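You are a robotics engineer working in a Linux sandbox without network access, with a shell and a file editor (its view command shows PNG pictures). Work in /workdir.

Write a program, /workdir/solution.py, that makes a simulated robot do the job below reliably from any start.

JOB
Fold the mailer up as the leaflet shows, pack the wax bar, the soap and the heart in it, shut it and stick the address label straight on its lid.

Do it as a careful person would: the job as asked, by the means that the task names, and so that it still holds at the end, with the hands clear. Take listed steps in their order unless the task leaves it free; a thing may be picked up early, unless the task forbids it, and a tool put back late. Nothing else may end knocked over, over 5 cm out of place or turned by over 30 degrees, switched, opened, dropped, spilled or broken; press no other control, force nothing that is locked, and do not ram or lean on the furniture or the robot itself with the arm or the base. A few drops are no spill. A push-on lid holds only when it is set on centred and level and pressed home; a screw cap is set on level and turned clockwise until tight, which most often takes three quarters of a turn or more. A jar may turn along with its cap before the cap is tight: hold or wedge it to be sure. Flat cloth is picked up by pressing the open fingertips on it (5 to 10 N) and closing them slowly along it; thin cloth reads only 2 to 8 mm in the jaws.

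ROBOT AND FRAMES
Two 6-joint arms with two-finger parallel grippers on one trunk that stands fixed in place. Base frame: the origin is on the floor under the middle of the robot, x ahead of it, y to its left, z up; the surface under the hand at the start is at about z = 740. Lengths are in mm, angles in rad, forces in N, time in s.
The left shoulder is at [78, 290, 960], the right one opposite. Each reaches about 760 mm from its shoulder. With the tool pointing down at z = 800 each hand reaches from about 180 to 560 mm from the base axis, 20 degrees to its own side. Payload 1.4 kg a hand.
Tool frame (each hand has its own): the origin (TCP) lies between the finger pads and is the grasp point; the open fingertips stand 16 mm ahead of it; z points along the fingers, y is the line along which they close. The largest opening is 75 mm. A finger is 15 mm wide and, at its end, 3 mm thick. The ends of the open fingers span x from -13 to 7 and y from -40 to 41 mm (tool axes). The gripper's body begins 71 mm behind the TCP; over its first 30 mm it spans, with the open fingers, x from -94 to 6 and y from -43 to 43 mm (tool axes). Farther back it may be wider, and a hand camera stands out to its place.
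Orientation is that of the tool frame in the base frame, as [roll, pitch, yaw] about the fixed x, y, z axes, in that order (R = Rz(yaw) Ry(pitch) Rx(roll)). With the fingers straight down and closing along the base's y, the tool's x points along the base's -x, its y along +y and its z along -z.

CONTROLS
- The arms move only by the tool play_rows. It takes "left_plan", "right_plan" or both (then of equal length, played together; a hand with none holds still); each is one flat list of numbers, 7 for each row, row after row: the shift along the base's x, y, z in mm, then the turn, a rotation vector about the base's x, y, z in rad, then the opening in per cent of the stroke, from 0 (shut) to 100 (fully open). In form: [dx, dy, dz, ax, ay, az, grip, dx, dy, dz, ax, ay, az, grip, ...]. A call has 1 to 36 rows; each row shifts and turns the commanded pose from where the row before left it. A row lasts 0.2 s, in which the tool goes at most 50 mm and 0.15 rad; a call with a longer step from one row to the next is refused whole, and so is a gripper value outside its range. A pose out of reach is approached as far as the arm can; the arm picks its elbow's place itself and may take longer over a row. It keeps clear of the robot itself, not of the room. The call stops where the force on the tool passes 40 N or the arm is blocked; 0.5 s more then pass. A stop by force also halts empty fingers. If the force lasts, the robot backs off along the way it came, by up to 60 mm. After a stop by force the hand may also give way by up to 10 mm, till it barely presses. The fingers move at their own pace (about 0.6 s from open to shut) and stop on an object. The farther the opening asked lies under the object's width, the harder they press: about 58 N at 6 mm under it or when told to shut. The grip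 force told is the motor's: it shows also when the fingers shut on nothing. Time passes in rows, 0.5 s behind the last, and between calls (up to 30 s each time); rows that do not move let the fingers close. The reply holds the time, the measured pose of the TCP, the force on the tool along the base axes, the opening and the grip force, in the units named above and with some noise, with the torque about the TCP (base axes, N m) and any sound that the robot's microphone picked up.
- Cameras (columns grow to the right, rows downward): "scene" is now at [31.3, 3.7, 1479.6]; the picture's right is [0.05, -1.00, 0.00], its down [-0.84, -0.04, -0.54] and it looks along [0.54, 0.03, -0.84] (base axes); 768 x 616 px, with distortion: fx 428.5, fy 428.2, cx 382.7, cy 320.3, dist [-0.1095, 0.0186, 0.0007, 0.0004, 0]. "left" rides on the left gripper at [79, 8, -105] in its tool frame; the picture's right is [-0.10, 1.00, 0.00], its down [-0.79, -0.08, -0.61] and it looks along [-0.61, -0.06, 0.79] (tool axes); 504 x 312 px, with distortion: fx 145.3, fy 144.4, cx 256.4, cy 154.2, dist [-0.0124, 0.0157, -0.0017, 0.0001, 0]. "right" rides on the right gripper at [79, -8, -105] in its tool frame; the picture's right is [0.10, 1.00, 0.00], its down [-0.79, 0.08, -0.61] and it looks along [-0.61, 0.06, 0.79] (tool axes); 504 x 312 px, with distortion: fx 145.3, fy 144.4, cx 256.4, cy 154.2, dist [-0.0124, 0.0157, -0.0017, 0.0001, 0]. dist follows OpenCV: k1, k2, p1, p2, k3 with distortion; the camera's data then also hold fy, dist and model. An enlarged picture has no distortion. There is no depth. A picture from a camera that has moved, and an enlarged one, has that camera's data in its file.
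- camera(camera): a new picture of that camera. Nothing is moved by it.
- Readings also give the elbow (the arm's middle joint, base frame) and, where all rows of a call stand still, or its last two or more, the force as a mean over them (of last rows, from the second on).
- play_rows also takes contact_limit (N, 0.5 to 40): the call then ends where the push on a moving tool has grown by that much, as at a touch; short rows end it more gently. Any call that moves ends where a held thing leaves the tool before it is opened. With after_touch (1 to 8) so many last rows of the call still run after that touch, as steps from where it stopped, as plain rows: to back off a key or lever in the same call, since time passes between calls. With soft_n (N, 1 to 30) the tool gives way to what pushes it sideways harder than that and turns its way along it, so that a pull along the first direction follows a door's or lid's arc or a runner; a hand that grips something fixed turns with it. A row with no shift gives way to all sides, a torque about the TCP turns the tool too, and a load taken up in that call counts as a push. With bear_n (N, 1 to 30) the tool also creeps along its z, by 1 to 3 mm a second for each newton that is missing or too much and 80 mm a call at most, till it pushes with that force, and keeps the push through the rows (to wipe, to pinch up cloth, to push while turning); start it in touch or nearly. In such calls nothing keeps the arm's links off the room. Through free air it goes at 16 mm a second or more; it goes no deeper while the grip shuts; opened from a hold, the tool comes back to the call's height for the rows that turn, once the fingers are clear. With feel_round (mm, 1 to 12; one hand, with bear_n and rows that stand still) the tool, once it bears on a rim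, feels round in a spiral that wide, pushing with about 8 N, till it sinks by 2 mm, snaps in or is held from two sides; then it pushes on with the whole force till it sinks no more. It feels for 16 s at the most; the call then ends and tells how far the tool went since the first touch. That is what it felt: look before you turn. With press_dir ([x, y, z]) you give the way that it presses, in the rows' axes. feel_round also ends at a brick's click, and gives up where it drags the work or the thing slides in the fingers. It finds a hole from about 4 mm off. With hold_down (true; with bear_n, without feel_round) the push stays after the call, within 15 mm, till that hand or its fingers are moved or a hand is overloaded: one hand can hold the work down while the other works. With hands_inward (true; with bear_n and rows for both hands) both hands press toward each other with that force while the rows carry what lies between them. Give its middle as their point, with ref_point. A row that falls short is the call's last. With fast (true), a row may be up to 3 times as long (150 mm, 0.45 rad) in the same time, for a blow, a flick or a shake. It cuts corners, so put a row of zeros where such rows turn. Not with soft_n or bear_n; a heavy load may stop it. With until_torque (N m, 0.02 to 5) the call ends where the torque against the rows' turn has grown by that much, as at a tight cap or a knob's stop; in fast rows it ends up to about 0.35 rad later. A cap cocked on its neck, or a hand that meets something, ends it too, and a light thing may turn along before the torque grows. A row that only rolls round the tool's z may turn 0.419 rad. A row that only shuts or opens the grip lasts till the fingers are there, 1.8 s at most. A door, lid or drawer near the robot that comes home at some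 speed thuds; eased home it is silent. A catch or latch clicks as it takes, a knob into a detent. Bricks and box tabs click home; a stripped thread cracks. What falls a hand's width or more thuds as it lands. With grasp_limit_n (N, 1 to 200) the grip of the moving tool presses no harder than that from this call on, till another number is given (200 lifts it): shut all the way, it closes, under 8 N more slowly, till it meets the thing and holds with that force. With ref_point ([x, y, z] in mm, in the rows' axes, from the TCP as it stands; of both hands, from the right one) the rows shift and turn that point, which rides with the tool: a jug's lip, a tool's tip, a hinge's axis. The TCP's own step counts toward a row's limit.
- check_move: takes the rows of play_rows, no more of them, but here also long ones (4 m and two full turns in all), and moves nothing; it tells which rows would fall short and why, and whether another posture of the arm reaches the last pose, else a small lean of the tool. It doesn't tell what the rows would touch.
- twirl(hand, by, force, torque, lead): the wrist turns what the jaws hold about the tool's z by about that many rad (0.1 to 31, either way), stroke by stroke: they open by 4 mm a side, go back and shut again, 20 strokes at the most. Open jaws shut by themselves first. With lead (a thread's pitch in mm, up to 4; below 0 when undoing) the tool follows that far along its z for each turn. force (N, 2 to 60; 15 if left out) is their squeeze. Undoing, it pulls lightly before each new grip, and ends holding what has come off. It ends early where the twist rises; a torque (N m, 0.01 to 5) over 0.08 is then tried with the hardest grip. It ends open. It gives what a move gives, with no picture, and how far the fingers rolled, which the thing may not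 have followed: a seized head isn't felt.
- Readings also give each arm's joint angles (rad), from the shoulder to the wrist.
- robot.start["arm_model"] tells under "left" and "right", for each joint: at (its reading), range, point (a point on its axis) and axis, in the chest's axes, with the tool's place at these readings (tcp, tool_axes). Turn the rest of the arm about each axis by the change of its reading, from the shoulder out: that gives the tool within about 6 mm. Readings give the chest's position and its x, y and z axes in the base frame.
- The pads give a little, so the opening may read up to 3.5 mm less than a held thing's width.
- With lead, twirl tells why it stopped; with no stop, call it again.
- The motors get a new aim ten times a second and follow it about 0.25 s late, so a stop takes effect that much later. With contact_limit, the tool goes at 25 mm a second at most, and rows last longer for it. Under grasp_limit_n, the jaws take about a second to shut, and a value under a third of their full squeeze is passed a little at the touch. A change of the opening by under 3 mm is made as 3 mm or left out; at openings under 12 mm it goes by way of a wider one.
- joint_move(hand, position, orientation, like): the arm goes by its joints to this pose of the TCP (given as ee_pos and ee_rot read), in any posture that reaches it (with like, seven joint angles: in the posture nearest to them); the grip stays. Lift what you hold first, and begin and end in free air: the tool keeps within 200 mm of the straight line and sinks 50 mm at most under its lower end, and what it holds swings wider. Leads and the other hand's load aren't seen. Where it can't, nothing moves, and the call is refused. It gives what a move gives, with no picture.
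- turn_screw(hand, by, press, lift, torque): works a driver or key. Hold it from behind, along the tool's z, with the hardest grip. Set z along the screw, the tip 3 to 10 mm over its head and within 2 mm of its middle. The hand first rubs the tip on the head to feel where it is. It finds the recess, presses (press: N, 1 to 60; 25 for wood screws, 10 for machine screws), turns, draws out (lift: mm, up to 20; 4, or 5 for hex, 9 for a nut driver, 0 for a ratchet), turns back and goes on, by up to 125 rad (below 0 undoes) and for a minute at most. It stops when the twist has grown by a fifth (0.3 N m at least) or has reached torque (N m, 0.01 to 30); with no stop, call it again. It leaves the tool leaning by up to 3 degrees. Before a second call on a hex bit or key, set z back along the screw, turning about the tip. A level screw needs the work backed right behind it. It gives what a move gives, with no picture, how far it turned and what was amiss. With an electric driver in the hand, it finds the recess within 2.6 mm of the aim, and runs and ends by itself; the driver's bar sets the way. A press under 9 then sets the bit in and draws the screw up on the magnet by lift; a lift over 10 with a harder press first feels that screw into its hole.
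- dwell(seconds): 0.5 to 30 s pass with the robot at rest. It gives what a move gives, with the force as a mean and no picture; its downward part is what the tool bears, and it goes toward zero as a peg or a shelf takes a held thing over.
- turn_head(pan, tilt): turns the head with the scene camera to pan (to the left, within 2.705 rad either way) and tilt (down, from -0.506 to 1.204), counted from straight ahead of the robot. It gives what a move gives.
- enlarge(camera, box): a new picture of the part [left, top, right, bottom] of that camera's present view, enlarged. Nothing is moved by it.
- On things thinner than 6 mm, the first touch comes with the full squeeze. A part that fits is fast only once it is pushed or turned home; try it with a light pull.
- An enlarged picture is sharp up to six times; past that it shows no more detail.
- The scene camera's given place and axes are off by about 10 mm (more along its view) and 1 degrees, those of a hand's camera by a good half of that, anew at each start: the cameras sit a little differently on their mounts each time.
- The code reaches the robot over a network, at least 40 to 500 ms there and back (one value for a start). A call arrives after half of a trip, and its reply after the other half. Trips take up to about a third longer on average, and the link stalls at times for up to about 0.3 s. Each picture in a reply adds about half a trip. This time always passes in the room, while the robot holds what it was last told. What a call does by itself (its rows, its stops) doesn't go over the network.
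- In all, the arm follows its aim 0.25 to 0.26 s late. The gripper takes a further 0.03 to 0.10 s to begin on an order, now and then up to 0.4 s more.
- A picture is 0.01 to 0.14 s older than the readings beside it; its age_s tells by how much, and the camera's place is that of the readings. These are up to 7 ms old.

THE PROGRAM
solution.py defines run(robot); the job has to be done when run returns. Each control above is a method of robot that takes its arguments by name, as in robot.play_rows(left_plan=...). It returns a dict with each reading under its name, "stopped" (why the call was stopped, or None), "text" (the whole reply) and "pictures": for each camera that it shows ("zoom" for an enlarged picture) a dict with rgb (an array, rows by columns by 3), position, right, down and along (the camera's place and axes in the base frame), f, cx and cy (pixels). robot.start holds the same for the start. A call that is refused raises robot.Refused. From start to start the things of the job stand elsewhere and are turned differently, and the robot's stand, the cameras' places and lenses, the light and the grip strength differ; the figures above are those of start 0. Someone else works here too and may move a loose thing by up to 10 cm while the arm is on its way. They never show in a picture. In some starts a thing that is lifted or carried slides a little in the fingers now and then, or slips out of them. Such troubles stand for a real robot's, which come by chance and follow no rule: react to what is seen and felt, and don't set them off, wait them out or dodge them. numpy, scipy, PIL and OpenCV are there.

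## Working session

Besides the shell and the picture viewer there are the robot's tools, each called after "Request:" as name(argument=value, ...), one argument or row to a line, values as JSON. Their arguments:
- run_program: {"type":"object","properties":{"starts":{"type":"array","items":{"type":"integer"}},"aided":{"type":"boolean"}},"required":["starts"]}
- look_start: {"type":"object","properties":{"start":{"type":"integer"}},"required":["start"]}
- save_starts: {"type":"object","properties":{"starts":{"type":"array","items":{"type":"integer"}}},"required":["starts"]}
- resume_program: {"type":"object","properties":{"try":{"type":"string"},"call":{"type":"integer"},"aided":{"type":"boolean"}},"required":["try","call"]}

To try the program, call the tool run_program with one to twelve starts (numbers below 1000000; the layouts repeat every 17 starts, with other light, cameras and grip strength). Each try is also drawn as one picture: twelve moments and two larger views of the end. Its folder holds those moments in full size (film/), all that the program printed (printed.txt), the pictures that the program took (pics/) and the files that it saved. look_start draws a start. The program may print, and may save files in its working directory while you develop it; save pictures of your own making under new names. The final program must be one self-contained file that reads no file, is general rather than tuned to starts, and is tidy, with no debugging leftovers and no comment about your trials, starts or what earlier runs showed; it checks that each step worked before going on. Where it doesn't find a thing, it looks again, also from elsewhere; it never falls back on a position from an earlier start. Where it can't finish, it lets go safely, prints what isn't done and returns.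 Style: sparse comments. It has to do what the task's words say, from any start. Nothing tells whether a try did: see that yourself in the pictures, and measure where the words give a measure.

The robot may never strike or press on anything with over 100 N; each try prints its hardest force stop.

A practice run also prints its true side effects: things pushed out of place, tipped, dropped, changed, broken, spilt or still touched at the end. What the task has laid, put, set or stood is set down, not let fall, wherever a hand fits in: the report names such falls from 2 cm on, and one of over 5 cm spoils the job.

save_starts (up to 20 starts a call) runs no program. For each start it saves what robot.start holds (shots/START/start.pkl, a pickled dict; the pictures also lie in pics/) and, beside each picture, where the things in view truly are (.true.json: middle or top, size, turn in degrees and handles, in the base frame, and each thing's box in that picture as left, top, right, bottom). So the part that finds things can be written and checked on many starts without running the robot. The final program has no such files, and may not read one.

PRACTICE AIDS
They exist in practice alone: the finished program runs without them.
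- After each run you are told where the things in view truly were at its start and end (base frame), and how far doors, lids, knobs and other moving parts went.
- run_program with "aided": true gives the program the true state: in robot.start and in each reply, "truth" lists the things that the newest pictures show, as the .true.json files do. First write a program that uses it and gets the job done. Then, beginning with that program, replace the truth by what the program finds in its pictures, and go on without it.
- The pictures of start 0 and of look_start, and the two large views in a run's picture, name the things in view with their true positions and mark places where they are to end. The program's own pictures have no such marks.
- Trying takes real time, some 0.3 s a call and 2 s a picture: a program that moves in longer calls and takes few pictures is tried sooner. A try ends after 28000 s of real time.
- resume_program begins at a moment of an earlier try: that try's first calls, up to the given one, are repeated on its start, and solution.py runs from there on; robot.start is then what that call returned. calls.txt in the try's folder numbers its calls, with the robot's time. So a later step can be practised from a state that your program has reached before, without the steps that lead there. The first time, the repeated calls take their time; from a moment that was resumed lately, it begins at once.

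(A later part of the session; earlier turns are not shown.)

View /workdir/pics/a.png

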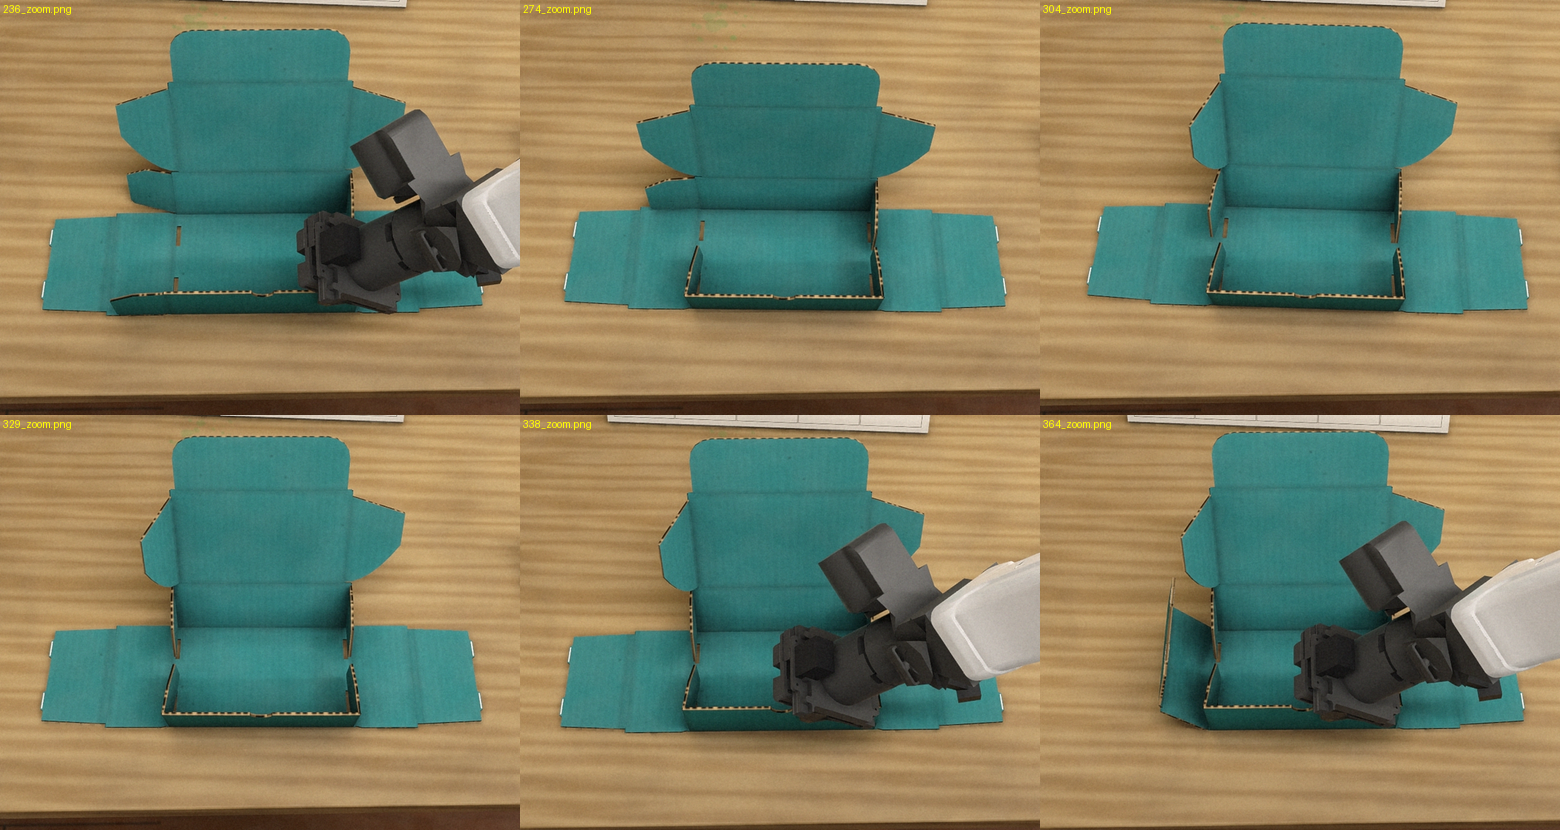

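```bash
cd /workdir && cat src/fold.py && cat src/main.py
```

```text
GRIP = 15


def get_under_lid(b, up, push):
    """Rolls a finger under the end of the tuck and lifts the lid on it. Tells whether the lid came up."""
    rig, offset = b.rig, up * Z

    def roll(p, lean, force=(0, 0, 0), lean_x=0):
        return b.way(p + offset, (lean_x, lean, 180), force, off=(0, -2, 0))

    def lifted(angle, lean, y=293, push=push, lean_x=0):
        p = b.on("tuck", (-30, y, 0), {"back": angle, "lid": angle, "tuck": angle / 4})[0]
        inward = unit(vec(-30, 59, 0) - p)
        return roll(p, lean, push * inward + 0.1 * angle * np.cross(inward, X), lean_x)

    before, edge = vec(-30, 301, 0), vec(-30, 294, 0)
    b.go(L, roll(before + (0, 2, 45), -20))
    rig.move({L: [roll(before + (0, 1, 15), -20), roll(before, -20), roll(before, -20, (0, 0, -2))]}, 8); Q(b, 'table', None, [L])
    rig.move({L: [roll(edge, -20, force) for force in ((0, -1, -2), (0, -4, -2), (0, -4, -1.5))]}, 4)
    rig.move({L: roll(edge, -20, (0, -3, -1))}, 4); Q(b, 'edge', None, [L])
    felt = (rig.tip(L) - roll(edge, -20).t[:3, 3]) @ b.mailer.place[:3, :3]
    offset = offset + np.clip(felt * (0, 1, 0.6), (0, -6, -1), (0, 0, 2))
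    rolling = [roll(edge, -5, (0, -3, -0.5)), lifted(0.5, 5), lifted(1.5, 20), lifted(2.5, 56), lifted(4, 62, 275, 1)]
    rig.move({L: rolling}, 4); Q(b, 'rolled', None, [L])
    rig.move({L: [lifted(8, 62, 275, 0, -20), b.way((-30, 255, 80), (-33, 65, 183))]}, 8); Q(b, 'under', (0, 90, 10), [L])
    return b.look(("back", 0, 40), ("lid", 0, 30), ("tuck", 0, 20))["back"] > 6


def raise_back(b, most):
    """Lifts the lid on a finger and pushes the back wall over."""
    rig = b.rig

    def at(angle, force=0.0):
        return b.push("back", {"back": angle}, (-30, 104, -1.5), (0, max(135 - angle, 5), 180), force)

    b.press(R, (-25, -42, 2), (-1, -53, 179), 15)
    if b.mailer.angle["back"] < 25:
        under = any(get_under_lid(b, *how) for how in ((1, 3.5), (2, 5), (0, 4.5)))
        expect(under, "the finger doesn't get under the lid")
        arc = ((226, 91, (-32, 72, 185)), (181, 87, (-28, 72, 185)), (135, 87, (-24, 71, 180)), (102, 80, (-15, 57, 180)), (73, 68, (-10, 45, 180)))
        rig.move({L: [b.way((-30, y, z), lean) for y, z, lean in arc]}, 10)
    else:
        b.go(L, Way(backed(at(b.mailer.angle["back"] - 20).t, 50), 0))
    rig.move({R: Way(force=-20 * Z)})
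    rig.move({L: [at(a, 2) for a in (85, 100, 112, 125)] + [at(138, 8), at(most, 12)]}, 12)
    rig.ask("dwell", seconds=4); Q(b, 'over', (0, 50, 40), [L])
    away = [b.way((-30, 120, 50), (-10, 55, 180)), b.way((-30, 200, 120), (-10, 45, 180))]
    rig.move({L: [at(a) for a in (140, 130, 115, 100, 85)] + away}, 14)
    b.mailer = b.mailer.bent({"back": 85, "lid": 0, "tuck": 0, "left back ear": -15, "right back ear": -15})
    b.leave(R)


def raise_front(b):
    rig, a = b.rig, b.mailer.angle
    grab = b.push("tuck", {}, (-30, 275, CARD / 2), (-25, 90 - a["back"] - a["lid"] - a["tuck"], 180), gap=50)
    b.approach(L, Way(backed(grab.t, 50), 50))
    rig.move({L: grab}, 15)
    rig.grip(L, 0, grasp_limit_n=GRIP)
    expect(rig.width(L) > 1, "the tuck is not in the fingers")
    level_again = b.carry(L, level(425, 45, -25), about(PANELS["back"].crease, -24))
    low = (0, -54, 180)
    b.go(R, b.way((-35, -140, 40), low))
    rig.move({R: [b.way((-35, -135, 7), low), b.way((-35, -102, 5), low)]}, 12)
    rig.move({L: level_again}, 10)
    b.leave(L, 50, 10, gap=40)
    b.press(L, (-30, 16, 2), (-22, 3, 180), 22, 16)
    b.look(("front", 5, 35), ("back", 65, 95))
    over_front(b)


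def over_front(b):
    rig = b.rig

    def at(angle, force=0):
        return b.push("front", {"front": angle}, (-35, -102, -1.5), (0, -curve(angle, {110: 56, 130: 50}), 180), force)

    b.fold(R, [at(a, curve(a, {20: 4, 40: 6, 90: 6, 110: 3.5, 130: 3.5, 140: 8})) for a in range(20, 141, 10)]); S(b, 'over')
    rig.move({R: [at(a) for a in (130, 110, 90, 65)] + [b.way((-35, -140, 75), (0, -45, 180))]}, 14)
    b.leave(L)


def hold_front(b, x, lean):
    """Pinches the front wall with the hand that doesn't work on this side, and stands the wall up."""
    rig, hand, angle = b.rig, b.holder, b.mailer.angle["front"]
    grab = b.push("front", {}, (x, -96, CARD / 2), (lean, 0, 180), gap=36)
    grab.t = pose(grab.t[:3, 3], about(b.mailer.crease("front"), angle - 90)[:3, :3] @ grab.t[:3, :3])
    b.approach(hand, Way(backed(grab.t, 25, 35), 36))
    rig.move({hand: grab}, 12)
    rig.grip(hand, 0, grasp_limit_n=GRIP)
    expect(rig.width(hand) > 1, "the front wall is not in the fingers")
    if angle < 86:
        rig.move({hand: about(b.mailer.crease("front"), 87 - angle) @ grab.t})
        b.mailer.angle["front"] = 87


# Where the finger pushes each ear, and how the hand leans as the ear's angle grows.
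EARS = {"front ear": ((137, -92, -2), {0: (35, -18, -6), 40: (41, -22, -12), 80: (52, -7, -11), 120: (46, 5, -10),
                                       160: (36, 10, -10)}),
        "back ear": ((140, 85, -2), {30: (55, 5, -70), 60: (60, -6, -68), 75: (57, -16, -45), 90: (54, -12, -15),
                                     120: (43, -20, -10), 160: (39, -25, -18)})}


def fold_ears(b):
    rig, hand = b.rig, b.worker
    for ear, (p, leans) in EARS.items():
        def at(angle, force=0.0):
            return b.push(ear, {ear: angle}, p, curve(angle, leans), force)

        now = b.mailer.angle[b.name(ear)]
        if now > 82:
            continue
        before = at(now - 25)
        b.go(hand, Way(backed(before.t, 45, 15), 0))
        rig.move({hand: [before, at(now, 1)]}, 12)
        b.fold(hand, [at(a, curve(a, {75: 2.0, 100: 1.2})) for a in (*range(0, 151, 15), 160) if a > now + 5]); S(b, ear)
        rig.move({hand: [at(a) for a in (150, 125, 100)] + [shifted(backed(at(85).t, 20), 50 * Z)]}, 14); S(b, 'rest')
        b.mailer.angle[b.name(ear)] = 98


def side_way(b, outer, over, force=0.0):
    """The inner finger on the side flap, with the outer wall at an angle and the inner wall turned over from it."""
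    total = outer + over
    gap = curve(total, {70: 0, 110: 60, 180: 60, 225: 44, 250: 28})
    lean = curve(total, {30: 50, 70: 40, 100: 30, 180: 20, 225: 10, 250: 3})
    top = min(0.7 * over, 90)
    angles, tilt = {"outer": outer, "top": top, "inner": over - top}, curve(total, {60: 0, 120: -10})
    return b.push("inner", angles, (208, -35, -1.5), (lean, tilt, -90), force, gap=gap, off=(0, gap / 2, 0))


def raise_side(b):
    """Raises the outer side wall and breaks the creases at its top."""
    rig, hand = b.rig, b.worker
    held = rig.way[b.holder].t
    rig.move({b.holder: pose(held[:3, 3] + 22 * Z, turn(b.mailer.place[:3, 1], -6 * b.side) @ held[:3, :3])}, 10)
    low = (49, 0, -90)
    b.go(hand, b.way((255, -38, 40), low))
    rig.move({hand: [b.way((246, -38, 8), low), b.way((212, -38, 7), low)]}, 12); Q(b, 'under')
    rig.move({b.holder: [held, Way(force=-12 * Z)]}, 8); Q(b, 'down')
    rising = [side_way(b, a, 10, 1.5) for a in range(10, 91, 16)]
    b.fold(hand, rising + [side_way(b, 90, a, 3) for a in range(25, 101, 15)], 2)
    Q(b, 'up')
    back = [side_way(b, *a) for a in ((90, 80), (80, 55), (60, 35), (35, 25))]
    rig.move({hand: back + [shifted(back[-1].t, 60 * Z)]}, 14); Q(b, 'rest')


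def stand_back(b):
    """Pushes the back wall upright by the lid's wing; only then do its ears fit under the side wall's top."""
    rig, hand, back = b.rig, b.worker, b.mailer.angle["back"]

    def at(angle, force=0.0):
        return b.push("wing", {"back": angle}, (120, 184, -1), (55, -12, 0), force, gap=60, off=(0, -30, 0))

    b.go(hand, Way(backed(at(back - 6).t, 45), 60))
    rig.move({hand: [at(back - 6), at(back, 0.5), at(91, 1.2), at(91, 1.2)]}, 5); Q(b, 'stand', (0, 60, 60))
    rig.move({hand: [at(80), backed(at(80).t, 45)]}, 8)


def roll_side(b):
    """Holds the outer wall up with one finger, rolls the inner wall over with the other and squeezes the two."""
    rig, hand = b.rig, b.worker

    def cup(over, outer=90, force=(-2, 0, -3)):
        top = min(0.65 * over, 90)
        angles = {"outer": outer, "top": top, "inner": over - top}
        inner = b.on("inner", (207, -35, 0), angles)[0]
        outer = b.on("outer", (98.25 + curve(over, {50: 54, 90: 42, 135: 28, 160: 22}), -35, 0), angles)[0]
        dx, _, dz = outer - inner
        return b.way((inner + outer) / 2, (math.degrees(math.atan2(-dz, dx)), -12, -90), force, math.hypot(dx, dz))

    def astride(gap, z, lean=0):
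        return b.way((98.5 + (62 - z) * max(-lean, 0) * DEG - max(gap, 9) / 2, -35, z), (lean, -12, -90), (-0.5, 0, 0), gap)

    first = cup(60, 85, (0, 0, 0))
    leaning = about(b.mailer.crease(b.name("outer")), b.mailer.angle[b.name("outer")] - 95)
    before = pose(apply(leaning, first.t[:3, 3]), first.t[:3, :3])
    b.go(hand, Way(shifted(before, b.mailer.place[:3, :3] @ (36 * b.side, 0, 12)), first.gap))
    rig.move({hand: [before, first, cup(65, 90, (-2, 0, -1))]}, 10, grasp_limit_n=25); Q(b, 'cup')
    b.fold(hand, [cup(over) for over in range(80, 129, 16)], 0); Q(b, 'over')
    rig.move({hand: [astride(44, 26, 12), astride(40, 13), astride(40, 13, -11)]}, 5)
    for squeeze in (4, 6, 8):
        rig.move({hand: astride(31, 13, -11)}, 5, grasp_limit_n=25); Q(b, 'low')
        closing = [astride(22, 13, -9), astride(12, 13.5, -5), astride(0, 14, -1)]
        rig.move({hand: closing + [astride(0, 14, 2)] * 2 + [astride(0, 14)] * 3}, 2); Q(b, 'shut')
        draw_down(b, squeeze)
        if rig.clicked:
            break
    rig.move({hand: [Way(gap=20), Way(shifted(rig.way[hand].t, 3 * Z), 40), Way(shifted(rig.way[hand].t, 35 * Z), 60),
                     b.way((110, -35, 125), (15, -12, -90), gap=70)]}, 12, grasp_limit_n=GRIP); Q(b, 'off')


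def draw_down(b, squeeze):
    """Slides a light grip down the rolled wall, which draws its tabs into the slots."""
    rig, hand = b.rig, b.worker
    wall = apply(inv(b.mailer.place), rig.tip(hand))[0] * b.side

    def along(z, gap, force=0):
        return b.way((wall, -35, z), (0, -12, -90), (0, 0, -force), gap)

    rig.move({hand: [Way(gap=15)] * 2 + [along(18, 15)]}, 8); Q(b, 'open')
    rig.grip(hand, 0, grasp_limit_n=squeeze); Q(b, 'light')
    rig.move({hand: [along(5, 0, 19), along(5, 0, 19), along(5, 0)]}, 3); Q(b, 'down')


def seat_side(b):
    """Presses the side wall's top home, at other places too as long as the tabs haven't clicked."""
    rig, hand = b.rig, b.worker

    def at(x, z):
        return b.way((x, -22, z), (-2, -18, 0))

    b.approach(hand, at(93, 90))
    for x in (93, 90, 95):
        rig.move({hand: [Way(), at(x, 74)]}, 8)
        rig.settle(hand, at(x, 74).t[:3, 3])
        rig.move({hand: [Way(shifted(rig.way[hand].t, -9 * Z), force=-f * Z) for f in (0, 5)]}, 6); Q(b, 'on')
        for force in (12, 19):
            rig.move({hand: Way(force=-force * Z)}); Q(b, 'f%d' % force)
        if rig.clicked:
            break
    b.leave(hand); Q(b, 'off')


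def survey(rig):
    """Finds the table and the blank, and fits the cameras and the arms to it."""
    rig.travel({h: Way(PARK[h], 0) for h in HANDS})
    rig.look_at(vec(450, 0, TABLE))
    for _ in range(3):
        blank = find_flat_blank(rig.scene_view())
        view = rig.close_up(apply(blank, (0, 60, 0)), 340)
        if not locate_camera(view, blank, (30, 20, 12, 8, 5, 3, 3))[0]:
            continue
        rig.scene_fix = inv(view.given) @ view.pose
        if all(calibrate_arm(rig, h, blank) for h in HANDS) and lies_at(see_flat(rig), blank, 3):
            break
    else:
        raise Failed("the flat mailer is not to be made out")
    shift = -np.append(np.mean([arm.x[6:8] for arm in rig.arm.values()], 0), 0)
    for hand, arm in rig.arm.items():
        arm.x[6:9] += shift
        rig.way[hand] = Way(shifted(rig.way[hand].t, shift), 0)
    rig.scene.pose = shifted(rig.scene.pose, shift)
    rig.scene_fix = inv(rig.scene.given) @ rig.scene.pose
    edge = find_table_edge(rig.scene); log('survey', edge, find_left_edge(rig.scene, edge), shift, brief(Mailer(blank)))
    return Bench(rig, Mailer(shifted(blank, shift)), edge, find_left_edge(rig.scene, edge))


TRIES = 4
PACKING = level(417, 45, -60)
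FRONT, BACK, BACK_EAR, LID = ("front", 70, 100), ("back", 55, 100), ("back ear", -70, 140), ("lid", -12, 14)


def back_wall(b):
    if b.mailer.angle["back"] < 10:
        b.mailer = slide_flat(b.rig, see_flat(b.rig), level(max(390, b.edge + 140), -10, 0), b.edge)
    raise_back(b, 156 + 3 * b.tries)
    b.park()
    angle = b.look(("back", 0, 90), ("left back ear+right back ear", -34, 0))
    expect(angle["back"] > 83.5 - 0.5 * b.tries, "the back wall doesn't stay up")


def front_wall(b):
    raise_front(b)
    b.park()
    expect(b.look(("front", 0, 120), BACK)["front"] > 68, "the front wall doesn't stay up")


def hold_at(b, place, x, press=8, lean=-40):
    if b.parked(b.holder):
        hold_front(b, x, lean)
    move_to(b, place, press)


def move_to(b, place, press):
    b.carry(b.holder, place)
    b.rig.move({b.holder: Way(force=-press * Z)})


def release(b):
    b.leave(b.holder, 30, 40, gap=36)
    b.park(b.holder)


def ears(b, hand, place):
    b.turn_to(hand)
    hold_at(b, place, -58)
    b.look(FRONT, BACK, BACK_EAR)
    fold_ears(b)
    b.park(hand)
    release(b)
    angle = b.look(FRONT, BACK, ("front ear", -30, 140), BACK_EAR)
    expect(min(angle[b.name("front ear")], angle[b.name("back ear")]) > 82, "an ear doesn't stay in")


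def side_wall(b, hand, raised_at, rolled_at):
    b.turn_to(hand)
    outer, rolled = b.name("outer"), ("outer+top+inner", 40, 90)
    if b.mailer.angle[outer] < 30:
        hold_at(b, raised_at, -20)
        if b.look(FRONT, BACK)["back"] < 84:
            stand_back(b)
        raise_side(b)
        b.park(hand)
        move_to(b, rolled_at, 10)
        b.mailer = b.mailer.bent({b.name("top"): 49, b.name("inner"): 4})
        expect(b.look(("outer", 0, 90), BACK)[outer] > 30, "the outer wall doesn't stay up")
    else:
        hold_at(b, rolled_at, -20, 10)
        b.look(FRONT, BACK)
    for _ in range(3):
        b.rig.clicked &= b.mailer.angle[outer] > 75
        if b.mailer.angle["back"] < 84:
            stand_back(b)
        roll_side(b)
        b.park(hand)
        b.mailer = b.mailer.bent({b.name("front ear"): 90, b.name("back ear"): 90})
        if b.look(rolled, BACK)[outer] > 75:
            break
    release(b)
    expect(b.look(FRONT)[outer] > 75, "the inner wall doesn't stay rolled in")
    seat_side(b)
    b.park(hand)
    expect(b.look(rolled, FRONT, BACK)[outer] > 84 and b.rig.clicked, "the tabs haven't clicked home")


def tuck(b):
    b.turn_to(R)
    hold_at(b, level(435, 95, -90), -45, 10, -46)
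    b.look(("lid", -10, 10))
    fold_tuck(b)
    b.park(R)
    expect(b.look(LID, ("tuck", 0, 56))["tuck"] > 25, "the tuck doesn't stay folded")
    b.mailer = b.mailer.bent({"tuck": 48})


def wing(b, hand, place):
    b.turn_to(hand)
    hold_at(b, place, -45, 10, -46)
    b.look(LID)
    fold_wing(b, 158 + 5 * b.tries)
    b.park(hand)
    if hand == L:
        b.carry(b.holder, PACKING)
    release(b)
    expect(b.look(LID, ("wing", 0, 110))[b.name("wing")] > 82, "the wing doesn't stay folded")


def bring_back(b):
    b.turn_to(L)
    if not lies_at(b.mailer, PACKING, 28):
        hold_at(b, PACKING, -45, 8, -46)
        release(b)
        b.look()


def pack(b):
    """Sets the wax bar and the soap down side by side, parts them and sets the heart between them, or else on them."""
    parted = drawn = 0
    for _ in range(14):
        inside = packed(b)
        left = [n for n in GOODS if n not in inside]
        astray = [(at[0], misplaced(n, *at)) for n, at in inside.items() if misplaced(n, *at).any()]
        if not left and (not astray or drawn == 4):
            return
        bring_back(b)
        if not left:
            draw_in(b, *astray[drawn % len(astray)])
            drawn += 1
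        elif left[0] != "heart":
            pack_good(b, left[0], {"wax bar": -35, "soap": 33}[left[0]], see_goods(b, left))
        else:
            low, high = inside["wax bar"][0] + 20.5, inside["soap"][0] - 23.5
            if high - low < 52 and parted < 2:
                make_room(b, (low + high) / 2, 47 + 6 * parted)
                parted += 1
            else:
                pack_good(b, "heart", (low + high) / 2, see_goods(b, left), THICK if high - low < 48 else 7)
        b.look()
    raise Failed("the goods don't stay in the mailer")


def shut(b):
    b.turn_to(L)
    if b.mailer.angle["lid"] < 15:
        bring_back(b)
    if b.mailer.angle["lid"] < 60:
        lead_lid(b)
    down = press_lid(b)
    b.go(L, b.way((110, 0, 190), (45, 0, 0), gap=62))
    from_side = b.rig.hand_view(L, [130, 30, 380, 185])
    hidden = arm_mask(from_side, shapes_now(b.rig))
    b.park()
    b.mailer = b.mailer.bent({"lid": 90.5, "tuck": 89})
    b.look()
    lid = scan_crease(from_side, hidden, b.mailer, ["lid"], (0, 90), ["tuck"]).angle["lid"]; log('lid', lid); keep(overlay(from_side, b.mailer, hidden))
    if lid < 75 or not down:
        b.mailer = b.mailer.bent({"lid": lid, "tuck": curve(lid, {55: 62, 70: 95})})
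        raise Failed("the lid doesn't stay shut")


def label(b):
    stick_label(b, take_label(b))


STEPS = (("moving the goods aside", clear_goods),
         ("raising the back wall", back_wall),
         ("raising the front wall", front_wall),
         ("folding the right ears", ears, R, level(400, 45, -90)),
         ("folding the left ears", ears, L, level(385, 0, -90)),
         ("rolling the left wall", side_wall, L, level(400, 0, -90), level(400, 0, -90)),
         ("rolling the right wall", side_wall, R, level(400, 150, -90), level(400, 60, -90)),
         ("folding the tuck", tuck),
         ("folding the right wing", wing, R, level(390, 50, -90)),
         ("folding the left wing", wing, L, level(380, -45, -90)),
         ("packing the goods", pack),
         ("shutting the lid", shut),
         ("sticking the label on", label),
         ("checking the label", check_label))


def let_go(b):
    rig = b.rig
    if rig.way[L].gap == 0 and rig.width(L) > 35 and b.mailer.angle["left wing"] > 60:
        set_down(b, shifted(rig.way[L].t, (TABLE + 8 - rig.tip(L)[2]) * Z), rig.width(L))
    for hand in (b.worker, b.holder):
        if not b.parked(hand):
            b.leave(hand, 30, 40, gap=min(rig.width(hand) + 20, 75))
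            b.park(hand)


def carry_out(b, step, *arguments):
    """Does a step. Where it fails, the hands let go, and it is begun again from what is seen then."""
    for b.tries in range(TRIES):
        try:
            if b.tries:
                b.look()
            return step(b, *arguments)
        except Exception as failure:
            print("Trouble:", failure); log('RETRY', failure)
            let_go(b)
    raise Failed("it failed again and again")


def run(robot):
    todo = list(STEPS)
    try:
        b = survey(Rig(robot))
        while todo:
            carry_out(b, *todo[0][1:])
            todo.pop(0)
        print("The mailer is folded, packed, shut and labelled.")
    except Exception as failure:
        print(f"Stopped, as {failure}. Not done:", ", ".join(name for name, *_ in todo))
```

```bash
cd /workdir; wc -l src/*.py; cat dev/d13.py
```

```text
  178 src/bench.py
   10 src/blank.py
   62 src/calib.py
  222 src/fold.py
  283 src/goods.py
  102 src/kin.py
  163 src/label.py
  232 src/main.py
  141 src/model.py
  274 src/rig.py
   95 src/shut.py
  120 src/slide.py
  148 src/track.py
  143 src/vis0.py
 2173 total
exec(open('/workdir/dev/dry.py').read())
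def log(*a):
    if a[0]=='go' and a[3]<0: print(a,end=' ')
def S(*a,**k): pass
Q=LS=keep=V=S
DEEP=False
Dry.catch_up=lambda s,h: None; Dry.reply={"stopped":None}
DryBench.look=lambda s,*a,**k: s.mailer.angle
only=sys.argv[1] if len(sys.argv)>1 else '.'
def T(name,place,A,hand,*fs):
    if not re.search(only,name): return
    b=bench(place,dict(A),edge=240,quiet=2 if len(sys.argv)<3 else True); b.turn_to(hand)
    for i,f in enumerate(fs):
        b.rig.worst={}; b.rig.ang={}; f(b); print(name,i,':',summary(b))
A={'front':78,'back':85,'left back ear':-26,'right back ear':-26}
T('back',level(390,-10,0),{'back':10,'lid':10},R,lambda b:raise_back(b,156))
T('front',level(390,-10,0),A|{'front':0},R,lambda b:raise_front(b))
T('earsR',level(432,54,-24),A,R,lambda b:hold_at(b,level(400,45,-90),-58),fold_ears,lambda b:(b.park(R),release(b)))
A|={'right back ear':92,'right front ear':96,'back':74}
T('earsL',level(400,45,-90),A,L,lambda b:hold_at(b,level(385,0,-90),-58),fold_ears,lambda b:(b.park(L),release(b)))
A|={'left back ear':92,'left front ear':96,'back':71}
def half(b): b.mailer=b.mailer.bent({b.name('outer'):50,b.name('top'):49,b.name('inner'):4,'back':85})
def done(b): b.mailer=b.mailer.bent({b.name('outer'):89,b.name('top'):90,b.name('inner'):90,'back':89})
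T('wallL',level(385,0,-90),A,L,lambda b:hold_at(b,level(400,0,-90),-20),stand_back,lambda b:(raise_side(b),half(b),b.park(L)),lambda b:(roll_side(b),done(b),b.park(L),release(b)),seat_side)
A|={'left outer':90,'left top':90,'left inner':90,'back':88,'front':88}
T('wallR',level(400,0,-90),A,R,lambda b:hold_at(b,level(400,150,-90),-20),lambda b:(raise_side(b),half(b),b.park(R),move_to(b,level(400,60,-90),10)),lambda b:(roll_side(b),done(b),b.park(R),release(b)),seat_side)
A|={'right outer':90,'right top':90,'right inner':90}
T('tuck',level(400,60,-90),A,R,lambda b:hold_at(b,level(435,95,-90),-45,10,-46),fold_tuck,lambda b:b.park(R))
A|={'tuck':48,'lid':2}
T('wingR',level(435,95,-90),A,R,lambda b:hold_at(b,level(390,50,-90),-45,10,-46),lambda b:fold_wing(b,158),lambda b:(b.park(R),release(b)))
A|={'right wing':90}
T('wingL',level(390,50,-90),A,L,lambda b:hold_at(b,level(380,-45,-90),-45,10,-46),lambda b:fold_wing(b,158),lambda b:(b.park(L),b.carry(R,PACKING),release(b)))
A|={'left wing':88,'lid':0}
def pick(b,name,place,grip,width,lean,tilt):
    low=grasp_pose(place@grip,lean,tilt); b.rig.way[L]=Way(shifted(low,38*Z),width); return low
T('pack',PACKING,A,L,*[lambda b,n=n,x=x:pack_good(b,n,x,{n:level(470,462,20)}) for n,x in (('wax bar',-35),('soap',33),('heart',-3))],lambda b:make_room(b,-3,47),lambda b:draw_in(b,61,vec(-8,0,0)),lambda b:draw_in(b,-62,vec(8,0,0)),lambda b:draw_in(b,-52,vec(0,16,0)),lambda b:draw_in(b,55,vec(-8,12,0)),lead_lid,press_lid)
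```

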